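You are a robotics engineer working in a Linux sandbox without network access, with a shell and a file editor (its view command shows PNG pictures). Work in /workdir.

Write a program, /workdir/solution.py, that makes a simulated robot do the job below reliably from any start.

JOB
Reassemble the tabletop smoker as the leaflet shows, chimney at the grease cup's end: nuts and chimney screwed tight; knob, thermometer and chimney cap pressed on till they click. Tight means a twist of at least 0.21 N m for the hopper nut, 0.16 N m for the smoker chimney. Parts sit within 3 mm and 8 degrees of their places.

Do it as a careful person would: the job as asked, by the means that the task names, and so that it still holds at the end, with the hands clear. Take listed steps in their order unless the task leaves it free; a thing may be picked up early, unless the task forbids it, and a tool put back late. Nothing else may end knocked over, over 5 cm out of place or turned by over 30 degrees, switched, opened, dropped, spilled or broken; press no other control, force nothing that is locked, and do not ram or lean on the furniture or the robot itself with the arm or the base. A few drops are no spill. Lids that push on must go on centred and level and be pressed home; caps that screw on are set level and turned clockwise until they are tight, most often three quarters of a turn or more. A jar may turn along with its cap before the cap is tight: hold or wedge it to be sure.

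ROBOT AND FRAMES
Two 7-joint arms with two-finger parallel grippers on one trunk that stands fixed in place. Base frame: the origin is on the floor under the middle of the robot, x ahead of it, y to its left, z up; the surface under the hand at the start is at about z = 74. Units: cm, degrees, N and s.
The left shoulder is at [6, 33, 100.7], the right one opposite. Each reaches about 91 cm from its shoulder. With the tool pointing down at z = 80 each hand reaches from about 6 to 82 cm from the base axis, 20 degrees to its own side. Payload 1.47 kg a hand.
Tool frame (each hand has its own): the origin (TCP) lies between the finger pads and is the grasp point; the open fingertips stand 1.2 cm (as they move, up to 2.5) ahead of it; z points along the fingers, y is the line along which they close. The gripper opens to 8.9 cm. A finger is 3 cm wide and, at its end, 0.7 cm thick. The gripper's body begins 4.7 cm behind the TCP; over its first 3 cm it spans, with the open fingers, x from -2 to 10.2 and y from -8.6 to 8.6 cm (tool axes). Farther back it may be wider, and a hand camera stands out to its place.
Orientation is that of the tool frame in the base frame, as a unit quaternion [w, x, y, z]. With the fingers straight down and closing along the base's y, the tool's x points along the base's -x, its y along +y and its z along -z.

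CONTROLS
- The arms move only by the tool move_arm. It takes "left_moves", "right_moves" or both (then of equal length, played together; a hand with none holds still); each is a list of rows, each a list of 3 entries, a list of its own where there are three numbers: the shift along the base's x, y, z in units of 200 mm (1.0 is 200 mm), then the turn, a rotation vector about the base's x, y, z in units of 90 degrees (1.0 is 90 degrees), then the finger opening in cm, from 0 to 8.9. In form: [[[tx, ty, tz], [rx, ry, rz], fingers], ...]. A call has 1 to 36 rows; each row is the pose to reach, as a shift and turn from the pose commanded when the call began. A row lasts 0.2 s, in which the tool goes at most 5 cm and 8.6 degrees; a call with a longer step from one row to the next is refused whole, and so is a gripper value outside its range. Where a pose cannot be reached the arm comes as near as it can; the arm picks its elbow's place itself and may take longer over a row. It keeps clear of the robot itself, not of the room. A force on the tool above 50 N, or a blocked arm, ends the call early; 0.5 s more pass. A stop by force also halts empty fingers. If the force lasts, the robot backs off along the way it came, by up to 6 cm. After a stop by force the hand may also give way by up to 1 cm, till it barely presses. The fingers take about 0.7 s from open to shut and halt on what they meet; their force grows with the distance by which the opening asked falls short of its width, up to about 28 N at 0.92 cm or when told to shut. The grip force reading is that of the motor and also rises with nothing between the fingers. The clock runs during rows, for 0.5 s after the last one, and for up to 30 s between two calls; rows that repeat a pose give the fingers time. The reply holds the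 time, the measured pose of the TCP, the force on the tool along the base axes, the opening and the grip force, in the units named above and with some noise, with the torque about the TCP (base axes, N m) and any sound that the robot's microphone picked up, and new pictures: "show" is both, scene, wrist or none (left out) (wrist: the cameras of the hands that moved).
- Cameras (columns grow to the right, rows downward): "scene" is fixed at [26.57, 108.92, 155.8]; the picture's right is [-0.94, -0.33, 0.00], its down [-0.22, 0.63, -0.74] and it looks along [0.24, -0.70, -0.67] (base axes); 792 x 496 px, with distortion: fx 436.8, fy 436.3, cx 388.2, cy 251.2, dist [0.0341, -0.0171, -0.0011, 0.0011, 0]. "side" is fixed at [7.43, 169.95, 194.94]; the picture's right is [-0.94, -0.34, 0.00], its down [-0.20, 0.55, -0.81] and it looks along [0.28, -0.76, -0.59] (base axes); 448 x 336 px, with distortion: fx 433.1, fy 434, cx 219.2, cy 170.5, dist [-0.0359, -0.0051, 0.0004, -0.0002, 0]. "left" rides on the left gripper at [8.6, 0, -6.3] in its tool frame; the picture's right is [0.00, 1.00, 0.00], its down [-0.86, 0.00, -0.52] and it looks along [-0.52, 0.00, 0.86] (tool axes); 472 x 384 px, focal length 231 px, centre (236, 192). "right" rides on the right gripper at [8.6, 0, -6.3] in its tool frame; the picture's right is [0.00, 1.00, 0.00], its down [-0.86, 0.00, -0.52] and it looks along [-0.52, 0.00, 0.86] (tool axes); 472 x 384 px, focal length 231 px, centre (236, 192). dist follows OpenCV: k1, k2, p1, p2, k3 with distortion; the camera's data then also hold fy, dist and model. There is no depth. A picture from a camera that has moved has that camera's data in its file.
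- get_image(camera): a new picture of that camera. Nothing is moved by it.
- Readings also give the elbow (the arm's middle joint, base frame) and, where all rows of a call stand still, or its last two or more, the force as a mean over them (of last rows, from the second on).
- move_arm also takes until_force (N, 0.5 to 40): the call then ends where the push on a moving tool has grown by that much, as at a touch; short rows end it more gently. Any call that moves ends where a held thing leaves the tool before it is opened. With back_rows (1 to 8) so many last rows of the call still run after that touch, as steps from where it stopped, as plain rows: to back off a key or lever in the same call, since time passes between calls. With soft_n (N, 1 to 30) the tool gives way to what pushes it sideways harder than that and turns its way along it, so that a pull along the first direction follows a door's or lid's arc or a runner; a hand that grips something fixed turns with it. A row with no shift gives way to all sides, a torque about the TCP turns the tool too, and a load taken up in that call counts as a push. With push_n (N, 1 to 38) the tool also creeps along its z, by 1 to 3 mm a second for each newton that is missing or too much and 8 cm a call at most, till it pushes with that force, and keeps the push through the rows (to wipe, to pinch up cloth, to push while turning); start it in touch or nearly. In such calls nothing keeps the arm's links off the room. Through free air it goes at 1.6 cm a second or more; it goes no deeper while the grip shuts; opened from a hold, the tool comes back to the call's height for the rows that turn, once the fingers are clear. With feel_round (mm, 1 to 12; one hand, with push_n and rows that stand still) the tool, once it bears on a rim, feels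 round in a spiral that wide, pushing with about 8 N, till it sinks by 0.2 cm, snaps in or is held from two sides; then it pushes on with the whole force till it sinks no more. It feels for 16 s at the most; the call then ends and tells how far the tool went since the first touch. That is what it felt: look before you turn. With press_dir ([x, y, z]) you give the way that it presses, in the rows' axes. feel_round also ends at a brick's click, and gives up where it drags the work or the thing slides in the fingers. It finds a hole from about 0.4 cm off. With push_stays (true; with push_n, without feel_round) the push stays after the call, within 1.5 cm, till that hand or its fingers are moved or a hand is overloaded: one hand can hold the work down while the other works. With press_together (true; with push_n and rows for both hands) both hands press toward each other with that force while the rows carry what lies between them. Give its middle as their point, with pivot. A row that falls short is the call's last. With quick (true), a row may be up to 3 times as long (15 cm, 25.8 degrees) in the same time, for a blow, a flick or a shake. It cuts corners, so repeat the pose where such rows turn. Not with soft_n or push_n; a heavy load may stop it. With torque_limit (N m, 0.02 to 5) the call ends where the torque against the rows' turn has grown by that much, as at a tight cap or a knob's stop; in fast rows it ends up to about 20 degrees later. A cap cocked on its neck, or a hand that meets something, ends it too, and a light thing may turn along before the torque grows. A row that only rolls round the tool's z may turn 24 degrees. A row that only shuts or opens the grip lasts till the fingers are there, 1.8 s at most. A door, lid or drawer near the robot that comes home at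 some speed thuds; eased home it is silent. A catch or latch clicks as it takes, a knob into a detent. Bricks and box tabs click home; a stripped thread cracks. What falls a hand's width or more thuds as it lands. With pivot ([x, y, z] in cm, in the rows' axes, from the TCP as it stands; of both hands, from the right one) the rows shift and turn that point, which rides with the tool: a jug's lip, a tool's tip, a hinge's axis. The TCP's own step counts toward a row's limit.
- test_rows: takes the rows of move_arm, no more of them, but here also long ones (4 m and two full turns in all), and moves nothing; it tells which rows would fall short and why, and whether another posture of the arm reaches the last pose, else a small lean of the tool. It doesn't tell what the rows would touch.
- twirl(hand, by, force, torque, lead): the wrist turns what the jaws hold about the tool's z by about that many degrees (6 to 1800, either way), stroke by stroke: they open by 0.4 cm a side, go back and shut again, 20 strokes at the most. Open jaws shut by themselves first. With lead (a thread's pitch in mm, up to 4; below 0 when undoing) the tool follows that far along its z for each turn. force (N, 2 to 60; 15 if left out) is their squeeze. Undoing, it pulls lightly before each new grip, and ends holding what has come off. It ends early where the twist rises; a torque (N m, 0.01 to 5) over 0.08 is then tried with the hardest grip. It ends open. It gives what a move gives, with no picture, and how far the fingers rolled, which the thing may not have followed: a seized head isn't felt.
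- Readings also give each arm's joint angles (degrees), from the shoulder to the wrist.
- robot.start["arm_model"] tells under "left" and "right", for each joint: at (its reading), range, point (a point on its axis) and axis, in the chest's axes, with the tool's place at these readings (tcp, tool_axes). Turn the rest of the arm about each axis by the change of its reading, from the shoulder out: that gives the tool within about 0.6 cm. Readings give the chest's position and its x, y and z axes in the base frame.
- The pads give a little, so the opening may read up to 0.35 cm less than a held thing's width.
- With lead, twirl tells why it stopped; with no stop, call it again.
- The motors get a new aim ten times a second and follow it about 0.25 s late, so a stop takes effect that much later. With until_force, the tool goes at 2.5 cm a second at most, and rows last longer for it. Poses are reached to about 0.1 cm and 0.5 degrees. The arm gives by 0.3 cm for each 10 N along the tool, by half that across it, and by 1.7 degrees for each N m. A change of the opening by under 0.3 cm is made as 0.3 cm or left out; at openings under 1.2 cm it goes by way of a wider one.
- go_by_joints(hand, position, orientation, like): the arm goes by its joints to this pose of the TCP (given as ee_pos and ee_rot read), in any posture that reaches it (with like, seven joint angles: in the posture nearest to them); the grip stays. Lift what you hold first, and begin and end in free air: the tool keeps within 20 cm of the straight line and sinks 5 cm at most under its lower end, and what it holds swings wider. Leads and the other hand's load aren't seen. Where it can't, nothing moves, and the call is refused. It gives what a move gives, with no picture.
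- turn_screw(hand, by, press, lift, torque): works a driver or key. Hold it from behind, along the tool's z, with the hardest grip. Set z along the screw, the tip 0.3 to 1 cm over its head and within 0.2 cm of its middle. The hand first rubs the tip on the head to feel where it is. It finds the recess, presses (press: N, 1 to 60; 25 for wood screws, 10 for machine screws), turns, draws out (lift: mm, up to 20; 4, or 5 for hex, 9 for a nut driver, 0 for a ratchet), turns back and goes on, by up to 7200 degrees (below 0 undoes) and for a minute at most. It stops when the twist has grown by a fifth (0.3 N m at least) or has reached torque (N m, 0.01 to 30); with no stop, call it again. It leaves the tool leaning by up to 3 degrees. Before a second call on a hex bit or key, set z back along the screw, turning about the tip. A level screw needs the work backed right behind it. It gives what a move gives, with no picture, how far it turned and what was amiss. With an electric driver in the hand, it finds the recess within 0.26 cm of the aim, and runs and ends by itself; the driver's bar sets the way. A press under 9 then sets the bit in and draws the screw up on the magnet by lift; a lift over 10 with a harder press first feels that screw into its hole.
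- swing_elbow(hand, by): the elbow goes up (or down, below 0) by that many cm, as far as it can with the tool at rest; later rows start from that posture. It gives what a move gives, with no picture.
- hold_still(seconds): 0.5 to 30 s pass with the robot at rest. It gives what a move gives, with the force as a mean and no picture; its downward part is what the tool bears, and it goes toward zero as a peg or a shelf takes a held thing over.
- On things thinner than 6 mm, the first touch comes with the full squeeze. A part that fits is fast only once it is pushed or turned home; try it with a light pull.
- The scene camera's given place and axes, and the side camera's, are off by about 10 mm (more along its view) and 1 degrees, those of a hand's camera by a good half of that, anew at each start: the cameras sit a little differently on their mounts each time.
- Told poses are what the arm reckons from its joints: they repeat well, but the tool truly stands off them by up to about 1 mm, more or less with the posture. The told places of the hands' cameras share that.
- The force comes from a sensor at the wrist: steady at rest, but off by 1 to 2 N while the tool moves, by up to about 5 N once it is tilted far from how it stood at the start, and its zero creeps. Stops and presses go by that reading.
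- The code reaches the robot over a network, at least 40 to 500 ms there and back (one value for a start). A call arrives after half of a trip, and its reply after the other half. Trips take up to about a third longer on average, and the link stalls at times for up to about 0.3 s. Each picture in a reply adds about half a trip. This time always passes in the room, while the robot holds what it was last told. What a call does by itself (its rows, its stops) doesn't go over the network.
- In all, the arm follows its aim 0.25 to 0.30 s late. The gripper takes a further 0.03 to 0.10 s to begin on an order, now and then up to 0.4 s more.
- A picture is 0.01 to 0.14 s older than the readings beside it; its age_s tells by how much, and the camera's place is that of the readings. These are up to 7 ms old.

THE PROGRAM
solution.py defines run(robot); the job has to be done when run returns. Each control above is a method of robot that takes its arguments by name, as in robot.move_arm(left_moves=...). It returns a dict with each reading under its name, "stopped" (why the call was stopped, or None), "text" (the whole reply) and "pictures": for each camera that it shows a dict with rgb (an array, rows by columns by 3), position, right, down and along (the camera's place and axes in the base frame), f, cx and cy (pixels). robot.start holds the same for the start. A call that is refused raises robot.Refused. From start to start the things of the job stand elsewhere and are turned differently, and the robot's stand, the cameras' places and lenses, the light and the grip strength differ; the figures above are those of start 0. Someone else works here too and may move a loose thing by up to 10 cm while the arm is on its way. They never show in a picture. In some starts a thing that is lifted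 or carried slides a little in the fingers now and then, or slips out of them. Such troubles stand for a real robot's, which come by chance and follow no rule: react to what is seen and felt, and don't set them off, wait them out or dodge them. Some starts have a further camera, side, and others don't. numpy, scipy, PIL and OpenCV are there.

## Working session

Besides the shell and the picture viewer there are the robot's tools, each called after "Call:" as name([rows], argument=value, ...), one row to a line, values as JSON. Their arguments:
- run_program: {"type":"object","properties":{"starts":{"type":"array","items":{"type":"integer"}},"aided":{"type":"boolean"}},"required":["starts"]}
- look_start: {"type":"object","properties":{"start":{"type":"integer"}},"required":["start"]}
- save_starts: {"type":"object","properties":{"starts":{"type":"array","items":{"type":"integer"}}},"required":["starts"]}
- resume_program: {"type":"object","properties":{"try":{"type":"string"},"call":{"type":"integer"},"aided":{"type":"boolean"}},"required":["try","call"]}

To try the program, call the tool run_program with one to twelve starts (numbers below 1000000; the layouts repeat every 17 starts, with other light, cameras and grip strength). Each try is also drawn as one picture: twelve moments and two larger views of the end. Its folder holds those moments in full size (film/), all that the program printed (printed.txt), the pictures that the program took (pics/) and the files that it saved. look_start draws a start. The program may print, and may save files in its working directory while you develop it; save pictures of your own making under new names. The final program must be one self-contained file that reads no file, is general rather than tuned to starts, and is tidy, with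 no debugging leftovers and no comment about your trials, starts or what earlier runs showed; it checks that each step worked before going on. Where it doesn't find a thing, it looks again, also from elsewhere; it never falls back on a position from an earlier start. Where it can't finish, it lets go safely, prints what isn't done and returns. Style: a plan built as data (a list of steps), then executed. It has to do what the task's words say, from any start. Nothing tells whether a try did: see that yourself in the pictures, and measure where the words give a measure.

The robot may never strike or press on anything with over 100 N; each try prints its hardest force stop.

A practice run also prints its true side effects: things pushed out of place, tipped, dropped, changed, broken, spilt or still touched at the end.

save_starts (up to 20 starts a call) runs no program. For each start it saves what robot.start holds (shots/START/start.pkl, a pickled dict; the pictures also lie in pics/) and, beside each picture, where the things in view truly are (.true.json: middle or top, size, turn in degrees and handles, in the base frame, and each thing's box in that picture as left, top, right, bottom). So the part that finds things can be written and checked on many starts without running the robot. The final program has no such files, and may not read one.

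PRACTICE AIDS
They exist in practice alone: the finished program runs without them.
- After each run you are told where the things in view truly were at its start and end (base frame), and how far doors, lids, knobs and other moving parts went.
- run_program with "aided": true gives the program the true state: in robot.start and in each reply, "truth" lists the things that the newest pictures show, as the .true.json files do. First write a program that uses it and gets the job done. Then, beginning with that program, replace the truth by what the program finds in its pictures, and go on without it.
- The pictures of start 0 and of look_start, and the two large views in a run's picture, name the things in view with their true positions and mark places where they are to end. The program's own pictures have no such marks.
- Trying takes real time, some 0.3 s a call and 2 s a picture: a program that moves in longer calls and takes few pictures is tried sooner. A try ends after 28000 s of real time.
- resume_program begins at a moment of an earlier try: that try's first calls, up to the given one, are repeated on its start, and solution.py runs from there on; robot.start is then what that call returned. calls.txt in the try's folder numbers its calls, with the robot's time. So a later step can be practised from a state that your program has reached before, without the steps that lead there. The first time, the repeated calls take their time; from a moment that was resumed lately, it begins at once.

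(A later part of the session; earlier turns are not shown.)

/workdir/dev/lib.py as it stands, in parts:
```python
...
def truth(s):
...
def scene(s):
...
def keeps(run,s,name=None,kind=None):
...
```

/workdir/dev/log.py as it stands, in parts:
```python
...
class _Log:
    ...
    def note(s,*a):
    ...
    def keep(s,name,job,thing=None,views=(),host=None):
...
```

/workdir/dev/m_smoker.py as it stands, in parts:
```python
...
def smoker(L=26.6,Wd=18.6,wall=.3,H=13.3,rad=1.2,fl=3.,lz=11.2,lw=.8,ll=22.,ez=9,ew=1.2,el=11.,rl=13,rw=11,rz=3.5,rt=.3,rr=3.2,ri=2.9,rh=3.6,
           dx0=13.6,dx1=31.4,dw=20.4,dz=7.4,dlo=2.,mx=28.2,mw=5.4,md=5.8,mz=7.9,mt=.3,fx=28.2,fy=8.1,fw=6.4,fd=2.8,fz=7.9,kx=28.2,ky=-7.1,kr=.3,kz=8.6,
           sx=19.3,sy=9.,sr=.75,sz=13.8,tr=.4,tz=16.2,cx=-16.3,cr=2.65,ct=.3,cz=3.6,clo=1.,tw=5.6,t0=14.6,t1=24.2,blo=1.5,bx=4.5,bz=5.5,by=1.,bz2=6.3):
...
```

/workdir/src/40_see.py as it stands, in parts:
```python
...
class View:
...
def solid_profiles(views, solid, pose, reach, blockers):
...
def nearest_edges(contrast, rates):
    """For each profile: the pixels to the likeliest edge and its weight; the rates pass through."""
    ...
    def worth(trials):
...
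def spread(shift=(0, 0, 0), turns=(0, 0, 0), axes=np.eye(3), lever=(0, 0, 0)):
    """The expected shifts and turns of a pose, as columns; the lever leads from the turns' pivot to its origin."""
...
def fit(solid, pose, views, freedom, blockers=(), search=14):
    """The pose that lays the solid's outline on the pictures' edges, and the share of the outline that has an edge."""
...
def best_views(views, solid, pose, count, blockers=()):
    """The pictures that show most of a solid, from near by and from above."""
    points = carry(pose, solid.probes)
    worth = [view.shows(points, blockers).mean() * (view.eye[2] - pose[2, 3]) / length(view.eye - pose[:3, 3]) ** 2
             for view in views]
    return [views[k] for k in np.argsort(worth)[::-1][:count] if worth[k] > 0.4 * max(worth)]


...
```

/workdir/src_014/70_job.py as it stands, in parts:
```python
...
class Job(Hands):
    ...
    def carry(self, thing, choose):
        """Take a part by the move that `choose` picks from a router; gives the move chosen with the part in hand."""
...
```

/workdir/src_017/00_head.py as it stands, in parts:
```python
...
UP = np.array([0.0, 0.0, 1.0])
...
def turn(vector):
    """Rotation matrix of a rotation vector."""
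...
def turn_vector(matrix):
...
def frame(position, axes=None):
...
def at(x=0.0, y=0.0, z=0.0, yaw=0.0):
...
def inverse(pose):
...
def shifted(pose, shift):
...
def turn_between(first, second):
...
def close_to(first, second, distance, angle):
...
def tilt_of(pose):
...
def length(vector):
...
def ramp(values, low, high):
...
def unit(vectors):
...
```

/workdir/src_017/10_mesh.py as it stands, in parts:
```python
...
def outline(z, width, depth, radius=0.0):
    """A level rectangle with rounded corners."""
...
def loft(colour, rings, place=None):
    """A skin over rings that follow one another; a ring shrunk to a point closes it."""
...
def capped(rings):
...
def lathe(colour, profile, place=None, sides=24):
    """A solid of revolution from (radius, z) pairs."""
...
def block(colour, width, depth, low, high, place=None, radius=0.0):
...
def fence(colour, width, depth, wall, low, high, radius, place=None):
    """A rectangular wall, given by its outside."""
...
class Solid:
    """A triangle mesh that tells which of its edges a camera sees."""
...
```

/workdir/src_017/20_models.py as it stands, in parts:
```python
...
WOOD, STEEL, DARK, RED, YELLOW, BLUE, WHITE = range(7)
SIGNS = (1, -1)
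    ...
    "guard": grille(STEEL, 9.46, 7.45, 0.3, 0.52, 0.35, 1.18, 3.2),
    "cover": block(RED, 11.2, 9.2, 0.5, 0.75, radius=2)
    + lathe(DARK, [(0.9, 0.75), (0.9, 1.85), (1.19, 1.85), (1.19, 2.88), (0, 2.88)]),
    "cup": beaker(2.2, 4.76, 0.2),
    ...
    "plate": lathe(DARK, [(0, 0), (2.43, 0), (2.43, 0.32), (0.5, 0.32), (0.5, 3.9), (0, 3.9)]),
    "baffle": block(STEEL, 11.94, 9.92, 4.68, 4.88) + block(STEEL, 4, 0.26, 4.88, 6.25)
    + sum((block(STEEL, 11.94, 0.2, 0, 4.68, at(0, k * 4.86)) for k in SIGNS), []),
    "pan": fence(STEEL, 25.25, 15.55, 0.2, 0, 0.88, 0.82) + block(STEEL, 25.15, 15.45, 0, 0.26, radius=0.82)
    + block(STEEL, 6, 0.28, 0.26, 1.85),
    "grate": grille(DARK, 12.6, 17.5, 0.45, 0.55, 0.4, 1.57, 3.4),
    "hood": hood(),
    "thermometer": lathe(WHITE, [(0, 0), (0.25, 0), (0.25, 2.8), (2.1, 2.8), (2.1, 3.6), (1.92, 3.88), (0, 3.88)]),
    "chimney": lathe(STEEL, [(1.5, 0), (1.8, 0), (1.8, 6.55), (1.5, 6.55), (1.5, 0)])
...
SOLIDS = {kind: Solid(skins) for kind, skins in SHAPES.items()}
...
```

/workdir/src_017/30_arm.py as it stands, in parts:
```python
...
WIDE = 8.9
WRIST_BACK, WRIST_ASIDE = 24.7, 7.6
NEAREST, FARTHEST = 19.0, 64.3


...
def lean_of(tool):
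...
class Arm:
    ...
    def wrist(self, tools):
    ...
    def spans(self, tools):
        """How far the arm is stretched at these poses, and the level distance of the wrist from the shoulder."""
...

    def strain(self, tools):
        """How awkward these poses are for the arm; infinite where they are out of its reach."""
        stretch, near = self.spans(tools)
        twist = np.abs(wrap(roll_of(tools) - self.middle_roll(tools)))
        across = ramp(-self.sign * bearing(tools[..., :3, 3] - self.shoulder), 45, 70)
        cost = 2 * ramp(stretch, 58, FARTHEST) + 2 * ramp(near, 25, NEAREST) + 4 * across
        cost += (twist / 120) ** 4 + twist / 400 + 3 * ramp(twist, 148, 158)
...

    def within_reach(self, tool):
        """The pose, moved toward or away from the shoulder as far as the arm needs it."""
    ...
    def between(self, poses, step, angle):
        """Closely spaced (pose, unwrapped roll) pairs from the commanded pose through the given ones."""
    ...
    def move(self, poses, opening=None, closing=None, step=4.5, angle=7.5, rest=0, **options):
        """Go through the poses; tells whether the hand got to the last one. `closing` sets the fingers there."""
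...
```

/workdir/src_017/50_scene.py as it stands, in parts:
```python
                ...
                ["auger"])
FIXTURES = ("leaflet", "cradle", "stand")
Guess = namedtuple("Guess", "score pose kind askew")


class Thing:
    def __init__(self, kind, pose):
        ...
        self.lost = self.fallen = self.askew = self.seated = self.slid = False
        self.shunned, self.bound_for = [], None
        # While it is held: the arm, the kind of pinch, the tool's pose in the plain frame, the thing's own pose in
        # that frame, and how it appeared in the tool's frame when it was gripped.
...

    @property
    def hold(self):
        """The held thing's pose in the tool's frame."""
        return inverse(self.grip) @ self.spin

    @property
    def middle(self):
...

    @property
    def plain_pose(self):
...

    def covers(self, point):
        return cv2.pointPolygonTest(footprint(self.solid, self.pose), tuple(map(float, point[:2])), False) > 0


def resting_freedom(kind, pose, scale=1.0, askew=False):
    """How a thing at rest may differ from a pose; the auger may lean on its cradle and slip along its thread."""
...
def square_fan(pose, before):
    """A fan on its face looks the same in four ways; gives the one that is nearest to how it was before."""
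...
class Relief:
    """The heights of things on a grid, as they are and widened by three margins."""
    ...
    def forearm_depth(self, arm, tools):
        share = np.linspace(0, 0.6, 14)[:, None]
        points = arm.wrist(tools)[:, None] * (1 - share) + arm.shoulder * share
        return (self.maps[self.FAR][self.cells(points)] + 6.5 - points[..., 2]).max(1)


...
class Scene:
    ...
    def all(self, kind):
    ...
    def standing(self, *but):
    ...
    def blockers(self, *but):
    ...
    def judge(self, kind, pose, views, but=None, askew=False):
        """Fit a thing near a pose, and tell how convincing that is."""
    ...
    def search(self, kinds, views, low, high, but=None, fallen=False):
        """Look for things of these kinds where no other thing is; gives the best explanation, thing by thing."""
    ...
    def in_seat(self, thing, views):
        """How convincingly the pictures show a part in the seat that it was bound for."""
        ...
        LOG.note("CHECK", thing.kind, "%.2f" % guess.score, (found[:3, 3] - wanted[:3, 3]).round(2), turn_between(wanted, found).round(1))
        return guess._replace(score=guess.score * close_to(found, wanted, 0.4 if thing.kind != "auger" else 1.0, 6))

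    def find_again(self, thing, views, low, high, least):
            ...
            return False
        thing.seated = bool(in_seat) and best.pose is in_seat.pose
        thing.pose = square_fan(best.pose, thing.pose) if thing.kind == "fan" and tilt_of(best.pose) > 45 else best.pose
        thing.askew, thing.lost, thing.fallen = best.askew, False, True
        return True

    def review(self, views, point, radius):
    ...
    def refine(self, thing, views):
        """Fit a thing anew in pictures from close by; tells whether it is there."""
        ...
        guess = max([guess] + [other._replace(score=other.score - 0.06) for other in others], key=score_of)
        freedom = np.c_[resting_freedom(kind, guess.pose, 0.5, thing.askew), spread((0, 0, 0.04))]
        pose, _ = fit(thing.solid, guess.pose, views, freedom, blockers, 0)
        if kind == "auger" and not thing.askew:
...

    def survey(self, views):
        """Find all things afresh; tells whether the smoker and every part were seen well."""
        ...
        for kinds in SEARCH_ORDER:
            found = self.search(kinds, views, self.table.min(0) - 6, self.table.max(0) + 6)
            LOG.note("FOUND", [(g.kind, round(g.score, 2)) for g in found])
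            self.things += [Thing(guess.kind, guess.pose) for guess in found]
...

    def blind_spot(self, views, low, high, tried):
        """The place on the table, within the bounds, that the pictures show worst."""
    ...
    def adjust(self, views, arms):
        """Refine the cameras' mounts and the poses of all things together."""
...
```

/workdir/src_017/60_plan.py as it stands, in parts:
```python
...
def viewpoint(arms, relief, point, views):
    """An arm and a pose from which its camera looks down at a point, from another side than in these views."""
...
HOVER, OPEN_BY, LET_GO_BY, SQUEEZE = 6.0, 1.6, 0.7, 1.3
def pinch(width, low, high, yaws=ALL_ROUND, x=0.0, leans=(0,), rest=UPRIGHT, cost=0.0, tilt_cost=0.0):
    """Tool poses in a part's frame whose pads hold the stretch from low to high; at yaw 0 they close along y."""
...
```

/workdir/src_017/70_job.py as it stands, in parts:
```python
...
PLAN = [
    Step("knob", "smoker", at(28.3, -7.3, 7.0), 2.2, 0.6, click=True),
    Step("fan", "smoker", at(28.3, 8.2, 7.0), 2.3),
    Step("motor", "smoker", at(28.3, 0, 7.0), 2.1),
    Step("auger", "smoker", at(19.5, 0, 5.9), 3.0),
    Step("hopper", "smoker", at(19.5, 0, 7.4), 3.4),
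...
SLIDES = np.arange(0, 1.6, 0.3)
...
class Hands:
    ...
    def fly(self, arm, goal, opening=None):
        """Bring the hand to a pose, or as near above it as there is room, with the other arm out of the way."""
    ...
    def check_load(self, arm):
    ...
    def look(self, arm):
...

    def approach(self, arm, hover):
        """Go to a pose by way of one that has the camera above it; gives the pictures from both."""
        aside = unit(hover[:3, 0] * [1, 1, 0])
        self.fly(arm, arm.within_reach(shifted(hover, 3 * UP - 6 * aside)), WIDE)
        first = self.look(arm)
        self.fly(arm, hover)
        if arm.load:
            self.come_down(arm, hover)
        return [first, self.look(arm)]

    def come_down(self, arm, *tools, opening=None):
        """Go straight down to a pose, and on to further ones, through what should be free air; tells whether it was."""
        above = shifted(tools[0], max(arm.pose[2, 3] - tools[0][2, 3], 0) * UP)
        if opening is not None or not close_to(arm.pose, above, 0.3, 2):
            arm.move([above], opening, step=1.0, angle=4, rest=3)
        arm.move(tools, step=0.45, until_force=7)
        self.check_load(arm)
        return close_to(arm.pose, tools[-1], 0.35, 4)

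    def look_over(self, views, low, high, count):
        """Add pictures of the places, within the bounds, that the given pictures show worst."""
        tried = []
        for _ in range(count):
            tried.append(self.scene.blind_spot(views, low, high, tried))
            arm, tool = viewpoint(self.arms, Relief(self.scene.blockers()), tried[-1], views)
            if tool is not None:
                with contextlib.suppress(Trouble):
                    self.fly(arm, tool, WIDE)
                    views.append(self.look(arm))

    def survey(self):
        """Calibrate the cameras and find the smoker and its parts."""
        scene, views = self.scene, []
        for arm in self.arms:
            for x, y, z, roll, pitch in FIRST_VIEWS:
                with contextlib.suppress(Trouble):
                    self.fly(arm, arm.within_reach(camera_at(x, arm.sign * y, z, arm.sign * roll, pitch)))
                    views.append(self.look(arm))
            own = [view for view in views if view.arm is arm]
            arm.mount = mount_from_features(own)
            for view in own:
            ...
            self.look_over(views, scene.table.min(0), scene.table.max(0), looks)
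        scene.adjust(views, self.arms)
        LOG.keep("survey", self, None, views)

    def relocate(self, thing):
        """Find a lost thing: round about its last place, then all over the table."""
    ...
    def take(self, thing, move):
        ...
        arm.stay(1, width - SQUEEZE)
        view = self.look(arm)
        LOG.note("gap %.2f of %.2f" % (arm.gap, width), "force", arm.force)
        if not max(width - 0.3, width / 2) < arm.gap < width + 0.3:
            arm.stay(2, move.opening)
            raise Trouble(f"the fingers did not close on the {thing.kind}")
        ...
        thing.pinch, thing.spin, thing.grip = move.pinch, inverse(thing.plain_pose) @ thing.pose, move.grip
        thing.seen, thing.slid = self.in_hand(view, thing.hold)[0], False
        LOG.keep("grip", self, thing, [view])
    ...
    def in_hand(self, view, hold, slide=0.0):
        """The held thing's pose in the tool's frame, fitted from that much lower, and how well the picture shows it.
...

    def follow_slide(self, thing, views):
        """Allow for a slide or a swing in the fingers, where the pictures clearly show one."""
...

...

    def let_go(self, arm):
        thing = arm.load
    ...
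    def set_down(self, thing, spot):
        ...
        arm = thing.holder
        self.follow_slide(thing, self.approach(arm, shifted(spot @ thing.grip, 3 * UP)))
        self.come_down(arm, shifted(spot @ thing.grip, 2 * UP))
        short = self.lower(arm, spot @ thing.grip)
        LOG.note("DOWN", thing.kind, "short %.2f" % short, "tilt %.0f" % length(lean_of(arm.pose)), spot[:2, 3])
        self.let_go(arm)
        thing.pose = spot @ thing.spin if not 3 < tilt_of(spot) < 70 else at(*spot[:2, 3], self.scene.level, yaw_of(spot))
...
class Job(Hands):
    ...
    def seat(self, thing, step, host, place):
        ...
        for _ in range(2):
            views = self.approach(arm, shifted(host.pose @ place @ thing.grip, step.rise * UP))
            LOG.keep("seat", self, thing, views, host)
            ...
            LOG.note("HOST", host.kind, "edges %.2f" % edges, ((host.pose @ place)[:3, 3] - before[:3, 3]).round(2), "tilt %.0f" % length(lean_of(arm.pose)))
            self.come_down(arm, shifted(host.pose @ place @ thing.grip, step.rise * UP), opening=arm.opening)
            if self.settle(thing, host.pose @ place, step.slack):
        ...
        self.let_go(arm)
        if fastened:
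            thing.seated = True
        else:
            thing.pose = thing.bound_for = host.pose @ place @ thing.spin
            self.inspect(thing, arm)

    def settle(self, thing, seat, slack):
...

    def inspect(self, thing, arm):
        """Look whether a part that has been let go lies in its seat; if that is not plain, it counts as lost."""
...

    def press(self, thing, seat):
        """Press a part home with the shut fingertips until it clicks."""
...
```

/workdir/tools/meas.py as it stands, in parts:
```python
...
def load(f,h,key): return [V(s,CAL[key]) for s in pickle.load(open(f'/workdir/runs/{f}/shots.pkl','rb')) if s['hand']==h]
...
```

View /workdir/v/a.png

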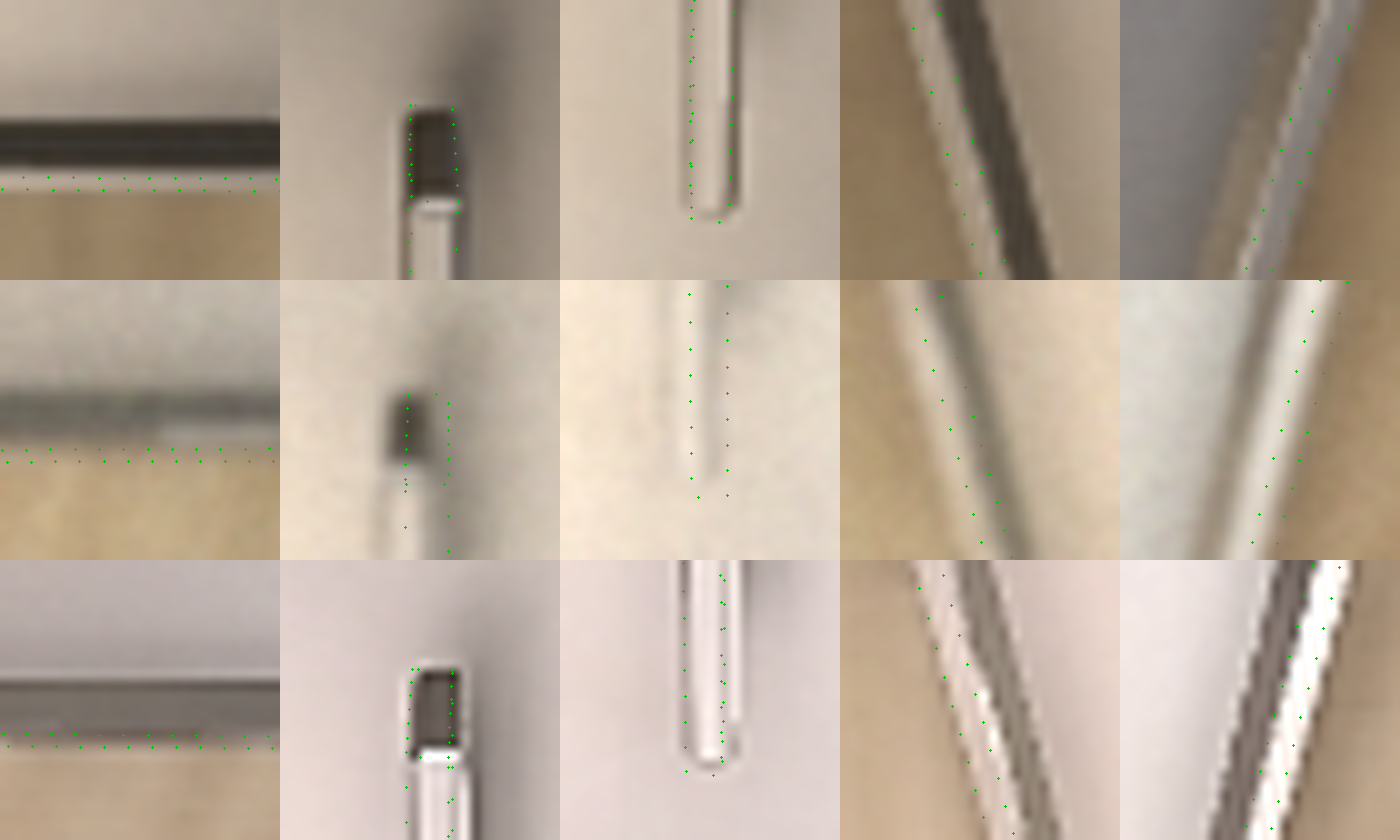

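```bash
cd /workdir; export OMP_NUM_THREADS=1 OPENBLAS_NUM_THREADS=1; sed -n 1,124p src/10_mesh.py
```

```text
# ---------------------------------------------------------------- solids

def outline(z, width, depth, radius=0.0):
    """A level rectangle with rounded corners."""
    corners = np.array([[1, 1], [-1, 1], [-1, -1], [1, -1]]) * [width / 2 - radius, depth / 2 - radius]
    steps = np.linspace(0, 90, 6) if radius else [0]
    return np.array([[x, y, z] + radius * heading(90 * k + a) for k, (x, y) in enumerate(corners) for a in steps])


def loft(colour, rings, place=None):
    """A skin over rings that follow one another; a ring shrunk to a point closes it."""
    rings = np.array(rings)
    return [(colour, rings if place is None else carry(place, rings))]


def capped(rings):
    return [np.broadcast_to(rings[0].mean(0), rings[0].shape), *rings,
            np.broadcast_to(rings[-1].mean(0), rings[-1].shape)]


def lathe(colour, profile, place=None, sides=24):
    """A solid of revolution from (radius, z) pairs."""
    circle = np.array([heading(a) for a in np.arange(sides) * 360 / sides]) * (1 + 3.3 / sides ** 2)
    return loft(colour, [circle * radius + z * UP for radius, z in profile], place)


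def rod(colour, radius, low, high, place=None):
    return lathe(colour, [(0, low), (radius, low), (radius, high), (0, high)], place, 24 if radius > 0.7 else 16)


def block(colour, width, depth, low, high, place=None, radius=0.0):
    return loft(colour, capped([outline(z, width, depth, radius) for z in (low, high)]), place)


def cushion(colour, width, depth, low, high, radius):
    """A block whose upright and upper edges are rounded."""
    rings = [outline(high - radius * (1 - sine), width - 2 * radius * (1 - cosine), depth - 2 * radius * (1 - cosine),
                     radius * cosine + 0.001) for cosine, sine, _ in map(heading, np.linspace(0, 90, 5))]
    return loft(colour, capped([outline(low, width, depth, radius)] + rings))


def fence(colour, width, depth, wall, low, high, radius, place=None):
    """A rectangular wall, given by its outside."""
    inner = (width - 2 * wall, depth - 2 * wall, max(radius - wall, 0.05))
    return loft(colour, [outline(low, width, depth, radius), outline(high, width, depth, radius),
                         outline(high, *inner), outline(low, *inner)], place)


def pipe(colour, radius, path):
    """A round bar along a path in the x-z plane."""
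    path = np.array([[x, 0, z] for x, z in path], float)
    along = unit(np.gradient(path, axis=0))
    circle = np.array([heading(a)[:2] for a in np.arange(16) * 22.5]) * radius
    return loft(colour, [p + circle @ [np.cross([0, 1, 0], t), [0, 1, 0]] for p, t in zip(path, along)])


class Solid:
    """A triangle mesh that tells which of its edges a camera sees."""

    def __init__(self, skins):
        vertices, faces, colours, edges, count = [], [], [], [], 0
        for colour, rings in skins:
            levels, n = rings.shape[:2]
            index = count + np.arange(levels * n).reshape(levels, n)
            after = np.roll(index, -1, 1)
            quad = len(faces) + np.arange((levels - 1) * n).reshape(levels - 1, n)
            faces += np.stack([index[:-1], after[:-1], after[1:], index[1:]], -1).reshape(-1, 4).tolist()
            colours += [colour] * quad.size
            edges.append(np.stack([index[:-1], index[1:], quad, np.roll(quad, 1, 1)], -1).reshape(-1, 4))
            edges.append(np.stack([index[1:-1], after[1:-1], quad[:-1], quad[1:]], -1).reshape(-1, 4))
            vertices.append(rings.reshape(-1, 3))
            count += levels * n
        self.vertices = v = np.concatenate(vertices)
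        faces, edges = np.array(faces), np.concatenate(edges)
        self.normals = unit(np.cross(v[faces[:, 2]] - v[faces[:, 0]], v[faces[:, 3]] - v[faces[:, 1]]))
        self.edges = edges[np.linalg.norm(v[edges[:, 0]] - v[edges[:, 1]], axis=1) > 1e-4]
        self.sharp = (self.normals[self.edges[:, 2]] * self.normals[self.edges[:, 3]]).sum(1) < 0.87
        triangles = np.concatenate([faces[:, :3], faces[:, [0, 2, 3]]])
        corners = v[triangles]
        area = np.linalg.norm(np.cross(corners[:, 1] - corners[:, 0], corners[:, 2] - corners[:, 0]), axis=1) / 2
        self.triangles, self.areas = triangles[area > 1e-5], area[area > 1e-5]
        self.colours = np.array(colours * 2)[area > 1e-5]
        self.middle = (v.min(0) + v.max(0)) / 2
        self.radius = np.linalg.norm(v[:, :2], axis=1).max()
        self.bound = np.linalg.norm(v - self.middle, axis=1).max()
        self.probes = self.surface_points(60)[0]
        self.dust = self.surface_points(int(30 * area.sum()))[0].astype(np.float32)

    def hides(self, eye, points, slack=0.12):
        """Which points lie behind this solid as seen from the eye (all in the solid's frame)."""
        a, b, c = (self.vertices[self.triangles] - eye).transpose(1, 0, 2)
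        volume = (a * np.cross(b, c)).sum(1)
        sides = [(np.cross(p, q) * np.sign(volume)[:, None]).T.astype(np.float32) for p, q in ((a, b), (b, c), (c, a))]
        rays = points - eye
        rays = (rays - slack * unit(rays)).astype(np.float32)
        u, v, w = (rays @ side for side in sides)
        return ((u > 0) & (v > 0) & (w > 0) & (u + v + w > np.abs(volume))).any(1)

    def contour(self, eye, spacing):
        """Points on the creases and silhouettes in view, as (first vertex, second vertex, share of the way)."""
        start, end = self.vertices[self.edges[:, 0]], self.vertices[self.edges[:, 1]]
        facing = [((eye - start) * self.normals[self.edges[:, k]]).sum(1) > 0 for k in (2, 3)]
        shown = (facing[0] != facing[1]) | (self.sharp & facing[0])
        ends = np.cumsum(np.linalg.norm(end - start, axis=1) * shown)
        marks = np.arange(spacing / 2, ends[-1], spacing)
        which = np.searchsorted(ends, marks)
        share = 1 - (ends[which] - marks) / np.linalg.norm(end - start, axis=1)[which]
        points = start[which] + share[:, None] * (end - start)[which]
        seen = ~self.hides(eye, points + 0.03 * unit(sum(self.normals[self.edges[which, k]] for k in (2, 3))))
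        return self.edges[which[seen], 0], self.edges[which[seen], 1], share[seen]

    def outline_points(self, eye, spacing):
        first, second, share = self.contour(eye, spacing)
        along = self.vertices[second] - self.vertices[first]
        return self.vertices[first] + share[:, None] * along, unit(along)

    def surface_points(self, count):
        """Evenly spread points on the surface, with their colours."""
        ends = np.cumsum(self.areas)
        k = np.arange(count) + 0.5
        which = np.searchsorted(ends, k / count * ends[-1])
        s, t = np.sqrt(k * 0.7548777 % 1)[:, None], (k * 0.5698403 % 1)[:, None]
        a, b, c = self.vertices[self.triangles[which]].transpose(1, 0, 2)
        return a * (1 - s) + b * s * (1 - t) + c * s * t, self.colours[which]
```

```bash
cd /workdir; export OMP_NUM_THREADS=1 OPENBLAS_NUM_THREADS=1; cat > dev/opt.py <<'E'
from dev.lib import *
import sys
def pan(L,W,t,H,f,r,tl,tw,th):
    return loft(STEEL, capped([outline(0,L,W,r),outline(H,L,W,r),outline(H,L-2*t,W-2*t,r-t),outline(f,L-2*t,W-2*t,r-t)]))+block(STEEL,tl,tw,f,th)
def baffle(L,W,H,t,tl,tw,th,s):
    return block(STEEL,L,W,H-t,H)+block(STEEL,tl,tw,H,th)+sum((block(STEEL,L,s,0,H-t,at(0,k*(W-s)/2)) for k in SIGNS),[])
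def cover(L,W,lo,hi,r,r1,r2,h1,h2):
    return block(RED,L,W,lo,hi,radius=r)+lathe(DARK,[(0,hi),(r1,hi),(r1,h1),(r2,h1),(r2,h2),(0,h2)])
M={'pan':(pan,[25.25,15.55,.25,.88,.22,.82,6,.28,1.85]),'baffle':(baffle,[11.94,9.92,4.88,.2,4,.26,6.25,.2]),'cover':(cover,[11.2,9.2,.5,.75,2,.9,1.19,1.85,2.88])}
kind=sys.argv[1]; fn,p=M[kind]; p=np.array(p,float); data=[]
for s in (34,36,37,39,40,41,42,45,46,47,49):
    S=keeps('017',s,'survey')[0]; K=keeps('017',s,'take',kind)[0]; t=K.thing; t0=S.scene.all(kind)[0]
    vs=best_views(S.views,t0.solid,t0.pose,2,S.scene.blockers(t0))
    near=[(o.solid,o.pose) for o in S.scene.standing(t0) if length(o.middle-t0.middle)<30 and o.pose[2,3]+o.solid.vertices[:,2].max()>79]
    if length(t.pose[:2,3]-t0.pose[:2,3])<.1: data.append([s,t.pose,vs+K.views,near])
fr=resting_freedom(kind,data[0][1],.5)
def ev(p,upd=False):
    S=Solid(fn(*p)); sc=[]
    for d in data:
        if upd: d[1],e=fit(S,d[1],d[2],fr,d[3],0)
        m,w,_=nearest_edges(*solid_profiles(d[2],S,d[1],1.5,d[3])); sc.append((w*np.exp(-.5*(m/.6)**2)).sum()/(len(m)+8))
    return np.mean(sc)
for step in (.08,.04,.04,.02):
    best=ev(p,True)
    for i in range(len(p)):
        for sg in (1,-1):
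            while True:
                q=p.copy(); q[i]+=sg*step; e=ev(q)
                if e>best+3e-4: p,best=q,e
                else: break
    print(kind,round(best,3),p.round(2),flush=True)
E
(timeout 560 python -m dev.opt pan > /tmp/a &  timeout 280 python -m dev.opt baffle > /tmp/b; timeout 270 python -m dev.opt cover >> /tmp/b; wait); cat /tmp/a /tmp/b
```

```text
pan 0.658 [25.25 15.63  0.25  0.88  0.3   0.82  6.    0.28  1.77]
pan 0.696 [25.25 15.59  0.25  0.88  0.3   0.82  5.92  0.24  1.73]
pan 0.698 [25.25 15.59  0.25  0.88  0.3   0.82  5.92  0.24  1.73]
pan 0.711 [25.27 15.61  0.27  0.88  0.34  0.82  5.92  0.24  1.73]
baffle 0.648 [11.94  9.92  4.8   0.2   3.92  0.26  6.17  0.2 ]
baffle 0.659 [11.94  9.92  4.8   0.16  3.92  0.22  6.17  0.2 ]
baffle 0.661 [11.94  9.92  4.8   0.16  3.96  0.22  6.17  0.2 ]
baffle 0.663 [11.94  9.92  4.82  0.16  3.96  0.22  6.15  0.2 ]
cover 0.796 [11.2   9.2   0.58  0.67  1.92  0.5   1.19  1.85  2.8 ]
cover 0.812 [11.2   9.2   0.58  0.67  1.92  0.5   1.19  1.81  2.76]
cover 0.813 [11.2   9.2   0.58  0.67  1.92  0.5   1.19  1.77  2.76]
cover 0.821 [11.22  9.2   0.58  0.67  1.96  0.52  1.19  1.77  2.76]
```

```bash
cd /workdir; export OMP_NUM_THREADS=1 OPENBLAS_NUM_THREADS=1 PYTHONPATH=.; cat > /tmp/e.py <<'E'
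from tools.ed import *
sub('20_models.py','''    "pan": fence(STEEL, 25.25, 15.55, 0.2, 0, 0.88, 0.82) + block(STEEL, 25.15, 15.45, 0, 0.26, radius=0.82)
    + block(STEEL, 6, 0.28, 0.26, 1.85),''','''    "pan": loft(STEEL, capped([outline(z, 25.27, 15.6, 0.82) for z in (0, 0.88)] + [outline(z, 24.73, 15.06, 0.55) for z in (0.88, 0.32)]))
    + block(STEEL, 5.94, 0.25, 0.32, 1.76),''')
sub('20_models.py','''    "baffle": block(STEEL, 11.94, 9.92, 4.68, 4.88) + block(STEEL, 4, 0.26, 4.88, 6.25)
    + sum((block(STEEL, 11.94, 0.2, 0, 4.68, at(0, k * 4.86)) for k in SIGNS), []),''','''    "baffle": block(STEEL, 11.94, 9.92, 4.66, 4.83) + block(STEEL, 3.96, 0.23, 4.83, 6.17)
    + sum((block(STEEL, 11.94, 0.2, 0, 4.66, at(0, k * 4.86)) for k in SIGNS), []),''')
sub('20_models.py','''    "cover": block(RED, 11.2, 9.2, 0.5, 0.75, radius=2)
    + lathe(DARK, [(0.9, 0.75), (0.9, 1.85), (1.19, 1.85), (1.19, 2.88), (0, 2.88)]),''','''    "cover": block(RED, 11.2, 9.2, 0.5, 0.69, radius=1.96)
    + lathe(DARK, [(0.52, 0.69), (0.52, 1.78), (1.19, 1.78), (1.19, 2.78), (0, 2.78)]),''')
sub('20_models.py','''lathe(WHITE, [(0, 0), (0.25, 0), (0.25, 2.8), (2.1, 2.8),''','''lathe(WHITE, [(0, 0), (0.25, 0), (0.25, 2.45), (0.75, 2.45), (0.75, 2.8), (2.1, 2.8),''')
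E
python /tmp/e.py; cat > dev/t1.py <<'E'
from dev.lib import *
import collections,sys
D=collections.defaultdict(list)
H={st.kind:st.host for st in PLAN}
for s in map(int,sys.argv[1:]):
    T=truth(s)
    for K in keeps('017',s,'check,take'):
        t=K.thing
        if t.kind not in ('cover','baffle','pan','grate'): continue
        t.solid=SOLIDS[t.kind]
        if K.name=='take':
            K.scene.refine(t,K.views)
            o=min([o for o in T if KIND[o['name']]==t.kind],key=lambda o:length(t.middle[:2]-o['centre'][:2])); e=t.middle[:2]-o['centre'][:2]
            if length(e)<1.5: D[t.kind+'-take'].append('%d:%.2f,%.2f'%(s,*(turn([0,0,-o['yaw']])[:2,:2]@e)))
            continue
        host=K.scene.all(H[t.kind])[0]
        hp,e=fit(host.solid,host.pose,K.views,spread((0.12, 0.12, 0.02), (0, 0, 0.3)),K.scene.blockers(host),6)
        seat=hp@inverse(host.pose)@t.pose
        g=K.scene.judge(t.kind,seat,K.views,t)
        if t.kind!='grate': D[t.kind].append('%d:%.2f,%.2f(%.1f)'%(s,*(g.pose-seat)[:2,3],g.score))
for k,v in D.items(): print(k,' '.join(v))
E
python -m dev.t1 34 36 37 39 40 > /tmp/a & python -m dev.t1 41 42 45 46 47 49 > /tmp/b; wait; cat /tmp/a /tmp/b | sort -s -k1,1
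```

```text
Traceback (most recent call last):
Traceback (most recent call last):
  File "/workdir/dev/t1.py", line 1, in <module>
    from dev.lib import *
  File "/workdir/dev/lib.py", line 2, in <module>
    for f in sorted(glob.glob('/workdir/src/[0-8]*.py')): exec(compile(open(f).read(),f,'exec'))
                                                          ~~~~^^^^^^^^^^^^^^^^^^^^^^^^^^^^^^^^^^
  File "/workdir/src/00_head.py", line 9, in <module>
    import cv2
ModuleNotFoundError: No module named 'cv2'
  File "<frozen runpy>", line 203, in _run_module_as_main
  File "<frozen runpy>", line 88, in _run_code
  File "/workdir/dev/t1.py", line 1, in <module>
    from dev.lib import *
  File "/workdir/dev/lib.py", line 2, in <module>
    for f in sorted(glob.glob('/workdir/src/[0-8]*.py')): exec(compile(open(f).read(),f,'exec'))
                                                          ~~~~^^^^^^^^^^^^^^^^^^^^^^^^^^^^^^^^^^
  File "/workdir/src/00_head.py", line 9, in <module>
    import cv2
ModuleNotFoundError: No module named 'cv2'
```

```bash
cd /workdir; export OMP_NUM_THREADS=1 OPENBLAS_NUM_THREADS=1; grep -c '25.27' src/20_models.py; python -m dev.t1 34 36 37 39 40 > /tmp/a & python -m dev.t1 41 42 45 46 47 49 > /tmp/b; wait; cat /tmp/a /tmp/b | sort -s -k1,1
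```

```text
1
baffle 34:0.15,-0.04(0.7) 36:0.17,0.19(0.7) 37:0.08,0.01(0.7) 39:-0.01,-0.16(0.6) 40:0.04,0.04(0.6)
baffle 41:0.08,-0.16(0.6) 42:-0.02,-0.08(0.5) 45:-0.06,-0.04(0.7) 46:0.12,0.04(0.8) 47:0.11,0.01(0.7) 49:0.09,0.06(0.8)
baffle-take 34:-0.00,0.04 36:0.09,0.04 37:0.02,-0.04 39:-0.05,-0.12 40:0.05,-0.01
baffle-take 41:0.14,0.05 42:-0.03,0.09 45:-0.05,-0.09 46:-0.05,0.06 47:0.05,0.08 49:0.01,0.07
cover 34:0.06,-0.01(0.7) 36:0.06,0.03(0.8) 37:0.10,-0.07(0.8) 39:0.06,0.01(0.7) 40:0.09,-0.05(0.7)
cover 41:0.12,-0.02(0.6) 42:0.02,-0.01(0.6) 45:0.05,0.01(0.7) 46:0.10,0.03(0.7) 47:0.12,0.05(0.7) 49:0.08,-0.03(0.7)
cover-take 34:-0.08,0.11 36:0.07,-0.07 37:0.08,-0.08 39:0.06,0.01 40:0.04,0.09
cover-take 41:-0.03,-0.09 42:0.06,0.05 45:0.08,0.03 46:0.03,-0.07 47:-0.03,0.09 49:-0.10,-0.03
grate-take 34:0.01,-0.06 34:-0.03,-0.02 36:-0.12,0.09 36:0.08,0.08 37:0.03,0.01 37:0.02,0.04 39:-0.05,0.01 39:-0.01,-0.07 40:-0.10,-0.05 40:0.06,0.06
grate-take 41:0.04,-0.08 41:0.00,-0.07 42:0.04,-0.03 42:-0.01,0.01 45:0.01,0.02 45:-0.02,-0.04 46:-0.00,0.00 46:0.06,-0.06 47:-0.05,0.16 47:-0.05,0.13 49:-0.04,0.10 49:0.08,-0.07
pan 34:0.13,-0.19(0.6) 36:0.02,0.11(0.6) 37:0.02,-0.02(0.6) 39:-0.01,-0.03(0.5) 40:-0.00,-0.04(0.6)
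pan 41:0.12,-0.09(0.4) 42:-0.21,0.56(0.5) 45:-0.12,-0.14(0.6) 46:0.08,-0.02(0.7) 47:0.07,-0.09(0.6) 49:0.13,0.13(0.6)
pan-take 34:0.13,0.05 36:-0.17,-0.05 37:-0.05,0.00 39:0.04,0.00 40:-0.10,0.01
pan-take 41:0.16,0.01 42:-0.15,-0.08 45:0.03,-0.08 46:-0.03,-0.03 47:0.08,0.13 49:-0.09,0.10
```

```bash
cd /workdir; python - <<'E'
from tools.ed import *
# leaflet behind the smoker
sub('50_scene.py','''            found = self.search(kinds, views, self.table.min(0) - 6, self.table.max(0) + 6)
''','''            low, high = self.table.min(0) - 6, self.table.max(0) + 6
            if kinds == ["leaflet"]:
                low[0] = max([low[0]] + [smoker.pose[0, 3] for smoker in self.all("smoker")])
            found = self.search(kinds, views, low, high)
''')
sub('50_scene.py','''FIXTURES = ("leaflet", "cradle", "stand")
''','''FIXTURES = ("leaflet", "cradle", "stand")
ROOMY = ("guard", "cover", "baffle", "pan", "grate", "hood")
''')
sub('50_scene.py','''        self.shunned, self.bound_for = [], None
''','''        self.shunned, self.views, self.bound_for, self.seatings = [], [], None, 0
''')
sub('50_scene.py','''    def covers(self, point):''','''    @property
    def centred(self):
        """Whether it lies in the middle of its seat, for those parts whose seat leaves them room."""
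        return self.kind not in ROOMY or length((self.pose - self.bound_for)[:2, 3]) < 0.13 + 0.07 * self.seatings

    def covers(self, point):''')
sub('50_scene.py','''0.4 if thing.kind != "auger" else 1.0, 6))''','''0.45 if thing.kind != "auger" else 1.0, 6))''')
sub('50_scene.py','''        thing.seated = bool(in_seat) and best.pose is in_seat.pose
        thing.pose = square_fan(best.pose, thing.pose) if thing.kind == "fan" and tilt_of(best.pose) > 45 else best.pose
        thing.askew, thing.lost, thing.fallen = best.askew, False, True
''','''        thing.pose = square_fan(best.pose, thing.pose) if thing.kind == "fan" and tilt_of(best.pose) > 45 else best.pose
        thing.seated = bool(in_seat) and best.pose is in_seat.pose and thing.centred
        thing.askew, thing.lost, thing.fallen, thing.views = best.askew, False, True, views
''')
sub('50_scene.py','''        freedom = np.c_[resting_freedom(kind, guess.pose, 0.5, thing.askew), spread((0, 0, 0.04))]
''','''        if thing.solid.radius > 10 and close_to(guess.pose, thing.pose, 0.35, 1.5):
            views = views + best_views(thing.views, thing.solid, thing.pose, 3, blockers)
        freedom = np.c_[resting_freedom(kind, guess.pose, 0.5, thing.askew), spread((0, 0, 0.04))]
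''')
sub('50_scene.py','''    def survey(self, views):''','''    def refit_host(self, host, views, blockers):
        """Correct the pose of a part's host by what these pictures show of it."""
        pose, edges = fit(host.solid, host.pose, views, spread((0.12, 0.12, 0.02), (0, 0, 0.3)), blockers, 6)
        LOG.note("HOST", host.kind, "edges %.2f" % edges, (pose - host.pose)[:3, 3].round(2))
        if edges > 0.38:
            host.pose = pose

    def survey(self, views):''')
sub('50_scene.py','''        share = np.linspace(0, 0.6, 14)[:, None]
        points = arm.wrist(tools)[:, None] * (1 - share) + arm.shoulder * share
''','''        points = arm.forearm(tools)
''')
sub('30_arm.py','''NEAREST, FARTHEST = 19.0, 64.3
''','''UPPER_ARM, FOREARM = 29.7, 35.2
NEAREST, FARTHEST = 19.0, 64.3
''')
sub('30_arm.py','''    def strain(self, tools):''','''    def forearm(self, tools):
        """Points along the forearm at these poses, with the elbow a little lower than the arm holds it."""
        stretch, share = self.spans(tools)[0][:, None, None], np.linspace(0, 0.6, 14)[:, None]
        bend = np.sqrt(np.maximum(UPPER_ARM ** 2 - ((UPPER_ARM ** 2 - FOREARM ** 2 + stretch ** 2) / (2 * stretch)) ** 2, 0))
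        return self.wrist(tools)[:, None] * (1 - share) + self.shoulder * share + 0.75 * bend * ramp(share, 0.15, 0.6) * UP

    def strain(self, tools):''')
sub('40_see.py','''if worth[k] > 0.4 * max(worth)]''','''if worth[k] > 0.4 * max(worth)]''')
# job
between('70_job.py','    def approach(self, arm, hover):','    def survey(self):','''    def approach(self, arm, hover):
        """Go to a pose by way of one that has the camera above it; gives the pictures from both."""
        aside = unit(hover[:3, 0] * [1, 1, 0])
        self.fly(arm, arm.within_reach(shifted(hover, 3 * UP - 6 * aside)), WIDE)
        first = self.look(arm)
        self.fly(arm, hover)
        return [first, self.look(arm)]

    def bring(self, arm, hover):
        """Carry the load to a pose and see how it lies in the fingers; gives the picture."""
        self.fly(arm, hover)
        self.come_down(arm, hover)
        return self.follow_slide(arm)

    def come_down(self, arm, *tools, opening=None):
        """Go straight down to a pose, and on to further ones, through what should be free air; tells whether it was."""
        above = shifted(tools[0], max(arm.pose[2, 3] - tools[0][2, 3], 0) * UP)
        if opening is not None or not close_to(arm.pose, above, 0.3, 2):
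            arm.move([above], opening, step=1.0, angle=4, rest=3)
            self.check_load(arm)
        if not close_to(arm.pose, arm.aim, 0.15, 1):
            LOG.note("SYNC", (arm.pose - arm.aim)[:3, 3].round(2), turn_between(arm.aim, arm.pose).round(1))
            arm.aim = arm.pose
        if len(tools) > 1 or not close_to(arm.pose, tools[0], 0.1, 1):
            arm.move(tools, step=0.45, until_force=7)
            self.check_load(arm)
        return close_to(arm.pose, tools[-1], 0.35, 4)

    def look_at(self, point, views):
        """Add a picture of a point from above, from another side than in the given ones."""
        arm, tool = viewpoint(self.arms, Relief(self.scene.blockers()), point, views)
        if tool is not None:
            with contextlib.suppress(Trouble):
                self.fly(arm, tool, WIDE)
                views.append(self.look(arm))

    def look_over(self, views, low, high, count):
        """Add pictures of the places, within the bounds, that the given pictures show worst."""
        tried = []
        for _ in range(count):
            tried.append(self.scene.blind_spot(views, low, high, tried))
            self.look_at(tried[-1], views)

''')
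sub('70_job.py','''        scene.adjust(views, self.arms)
''','''        scene.adjust(views, self.arms)
        for thing in scene.things:
            thing.views = views
''')
sub('70_job.py','''thing.seen, thing.slid = self.in_hand(view, thing.hold)[0], False''','''thing.seen, thing.slid, thing.views = self.in_hand(view, thing.hold)[0], False, []''')
between('70_job.py','    def follow_slide(self, thing, views):','    def let_go(self, arm):','''    def follow_slide(self, arm):
        """Look at the load, and allow for a slide or a swing in the fingers that shows clearly; gives the picture."""
        thing, view = arm.load, self.look(arm)
        holds, edges = zip(*(self.in_hand(view, thing.seen, slide) for slide in SLIDES))
        best = (np.array(edges) - 0.1 * (SLIDES > 0) - 0.03 * SLIDES).argmax()
        change, centre = holds[best] @ inverse(thing.seen), carry(inverse(thing.grip), thing.pinch.centre)
        shift, swing = carry(change, centre) - centre, turn_vector(change[:3, :3])
        LOG.note("SLIDE", thing.kind, best, shift.round(2), swing.round(1), np.round(edges, 2) if max(edges) > edges[0] + 0.05 else "%.2f" % edges[0])
        slid = length(shift) > 0.25
        change = frame(centre + shift * slid, turn(swing * (length(swing) > 2))) @ frame(-centre)
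        thing.grip, thing.seen, thing.slid = thing.grip @ inverse(change), change @ thing.seen, thing.slid or slid
        return view

    def lower(self, arm, tool):
        """Go down to a pose, and a little beyond, until the load bears on something."""
        last = -0.7 - arm.load.slid
        heights = np.arange(arm.pose[2, 3] - tool[2, 3], last, -0.14)
        arm.move([shifted(tool, height * UP) for height in [*heights, last]], until_force=4)
        self.check_load(arm)

''')
sub('70_job.py','''        self.follow_slide(thing, self.approach(arm, shifted(spot @ thing.grip, 3 * UP)))
        self.come_down(arm, shifted(spot @ thing.grip, 2 * UP))
        short = self.lower(arm, spot @ thing.grip)
        LOG.note("DOWN", thing.kind, "short %.2f" % short, "tilt %.0f" % length(lean_of(arm.pose)), spot[:2, 3])
''','''        self.bring(arm, shifted(spot @ thing.grip, 2.5 * UP))
        self.come_down(arm, shifted(spot @ thing.grip, 2 * UP))
        self.lower(arm, spot @ thing.grip)
        LOG.note("DOWN", thing.kind, "short %.2f" % (arm.pose - spot @ thing.grip)[2, 3], "tilt %.0f" % length(lean_of(arm.pose)), spot[:2, 3], "part tilt %.0f" % tilt_of(spot))
''')
between('70_job.py','''            views = self.approach(arm, shifted(host.pose @ place @ thing.grip, step.rise * UP))''','''            self.come_down(arm, shifted(host.pose @ place @ thing.grip, step.rise * UP), opening=arm.opening)''','''            view = self.bring(arm, shifted(host.pose @ place @ thing.grip, step.rise * UP))
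            LOG.keep("seat", self, thing, [view], host)
            self.scene.refit_host(host, [view], self.scene.blockers(host) + [(thing.solid, view.tool @ thing.hold)])
''')
sub('70_job.py','''            self.come_down(arm, shifted(host.pose @ place @ thing.grip, step.rise * UP), opening=arm.opening)''','''            self.come_down(arm, shifted(host.pose @ place @ thing.grip, step.rise * UP))''')
sub('70_job.py','''        if fastened:
            thing.seated = True
        else:
            thing.pose = thing.bound_for = host.pose @ place @ thing.spin
            self.inspect(thing, arm)
''','''        thing.seated, thing.seatings = True, thing.seatings + 1
        if not fastened:
            self.inspect(thing, arm, host, place @ thing.spin)
''')
sub('70_job.py','''            view = self.look(arm)
            LOG.keep("touch", self, thing, [view])
            self.follow_slide(thing, [view])
''','''            LOG.keep("touch", self, thing, [self.follow_slide(arm)])
''')
between('70_job.py','    def inspect(self, thing, arm):','    def press(self, thing, seat):','''    def inspect(self, thing, arm, host, place):
        """Look whether a part that has been let go lies true in its seat; if it is not seen there, it counts as lost."""
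        thing.views = views = self.approach(arm, shifted(arm.pose, (HOVER - 2.5) * UP))
        for in_doubt in (False, True):
            if in_doubt:
                self.look_at(thing.middle, views)
            self.scene.refit_host(host, views, self.scene.blockers(host))
            thing.pose = thing.bound_for = host.pose @ place
            LOG.keep("check", self, thing, views, host)
            guess = self.scene.in_seat(thing, views)
            thing.pose = guess.pose
            thing.seated = guess.score > 0.38 and thing.centred
            if thing.seated:
                return
        thing.lost = guess.score <= 0.38

''')
E
grep -n "follow_slide\|self.lower" src/70_job.py; cat dev/plan.py
```

```text
107:        return self.follow_slide(arm)
222:    def follow_slide(self, arm):
253:        self.lower(arm, spot @ thing.grip)
408:            self.lower(arm, tool)
413:            LOG.keep("touch", self, thing, [self.follow_slide(arm)])
423:        self.lower(arm, seat @ thing.grip)
from dev.lib import *
import sys
def do(s):
    sc,arms=plan_scene(s); out=[]; t=time.time()
    job=Job.__new__(Job); job.scene=sc; job.arms=arms; parts=job.assign()
    for th in job.clear_way(parts):
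        m=Router(sc,arms,th).aside(); out.append('FWD %s %s%.0f(%.0f)->%s'%(th.kind,m.arm.side[0],length(lean_of(th.plain_pose@m.grip)),m.cost,m.goal[:2,3])); th.pose=m.goal
    for step,th in zip(PLAN,parts):
        kind=step.kind; host=sc.all(step.host)[0]
        goals=[host.pose@step.seat@at(yaw=a) for a in range(0,360,20 if kind in ROUND else RESTS[kind][0][1])]; txt=kind+':'; worst=0
        for hop in range(4):
            try:
                if th.lost: raise Trouble
                m=Router(sc,arms,th).route(goals,step.rise); worst=max(worst,m.cost)
                if np.isinf(m.cost): raise Trouble
                t0=length(lean_of(th.plain_pose@m.grip))
                th.holder,th.pinch,th.grip=m.arm,m.pinch,m.grip
                m=Router(sc,arms,th).route(goals,step.rise); th.holder=None
            except Trouble: txt+='FAIL'; th.pose=goals[0]; th.holder=None; break
            t1=length(lean_of(m.goal@m.grip)); txt+='%s%s(%.0f)'%(m.arm.side[0],'%.0f'%t0+('/%.0f'%t1 if abs(t1-t0)>3 else '') if t0>1 else '',worst); th.pose=m.goal
            if any(m.goal is g for g in goals): break
        try:
            if step.click: a,tl=Router(sc,arms,th).poke(); txt+='P%s%.0f'%(a.side[0],length(lean_of(tl))) if length(lean_of(tl))>11 else ''
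            if step.thread: a,tl,sp=Router(sc,arms,th).stroke(); txt+='S%s%.0f~%d'%(a.side[0],length(lean_of(tl)),sp) if sp<150 else ''
        except Trouble: txt+='NOFASTEN'
        if len(txt)>len(kind)+7 or worst>5 or 'FAIL' in txt: out.append(txt)
    print(s,'%.0fs'%(time.time()-t),' '.join(out),flush=True)
for s in sys.argv[1:]: do(int(s))
```

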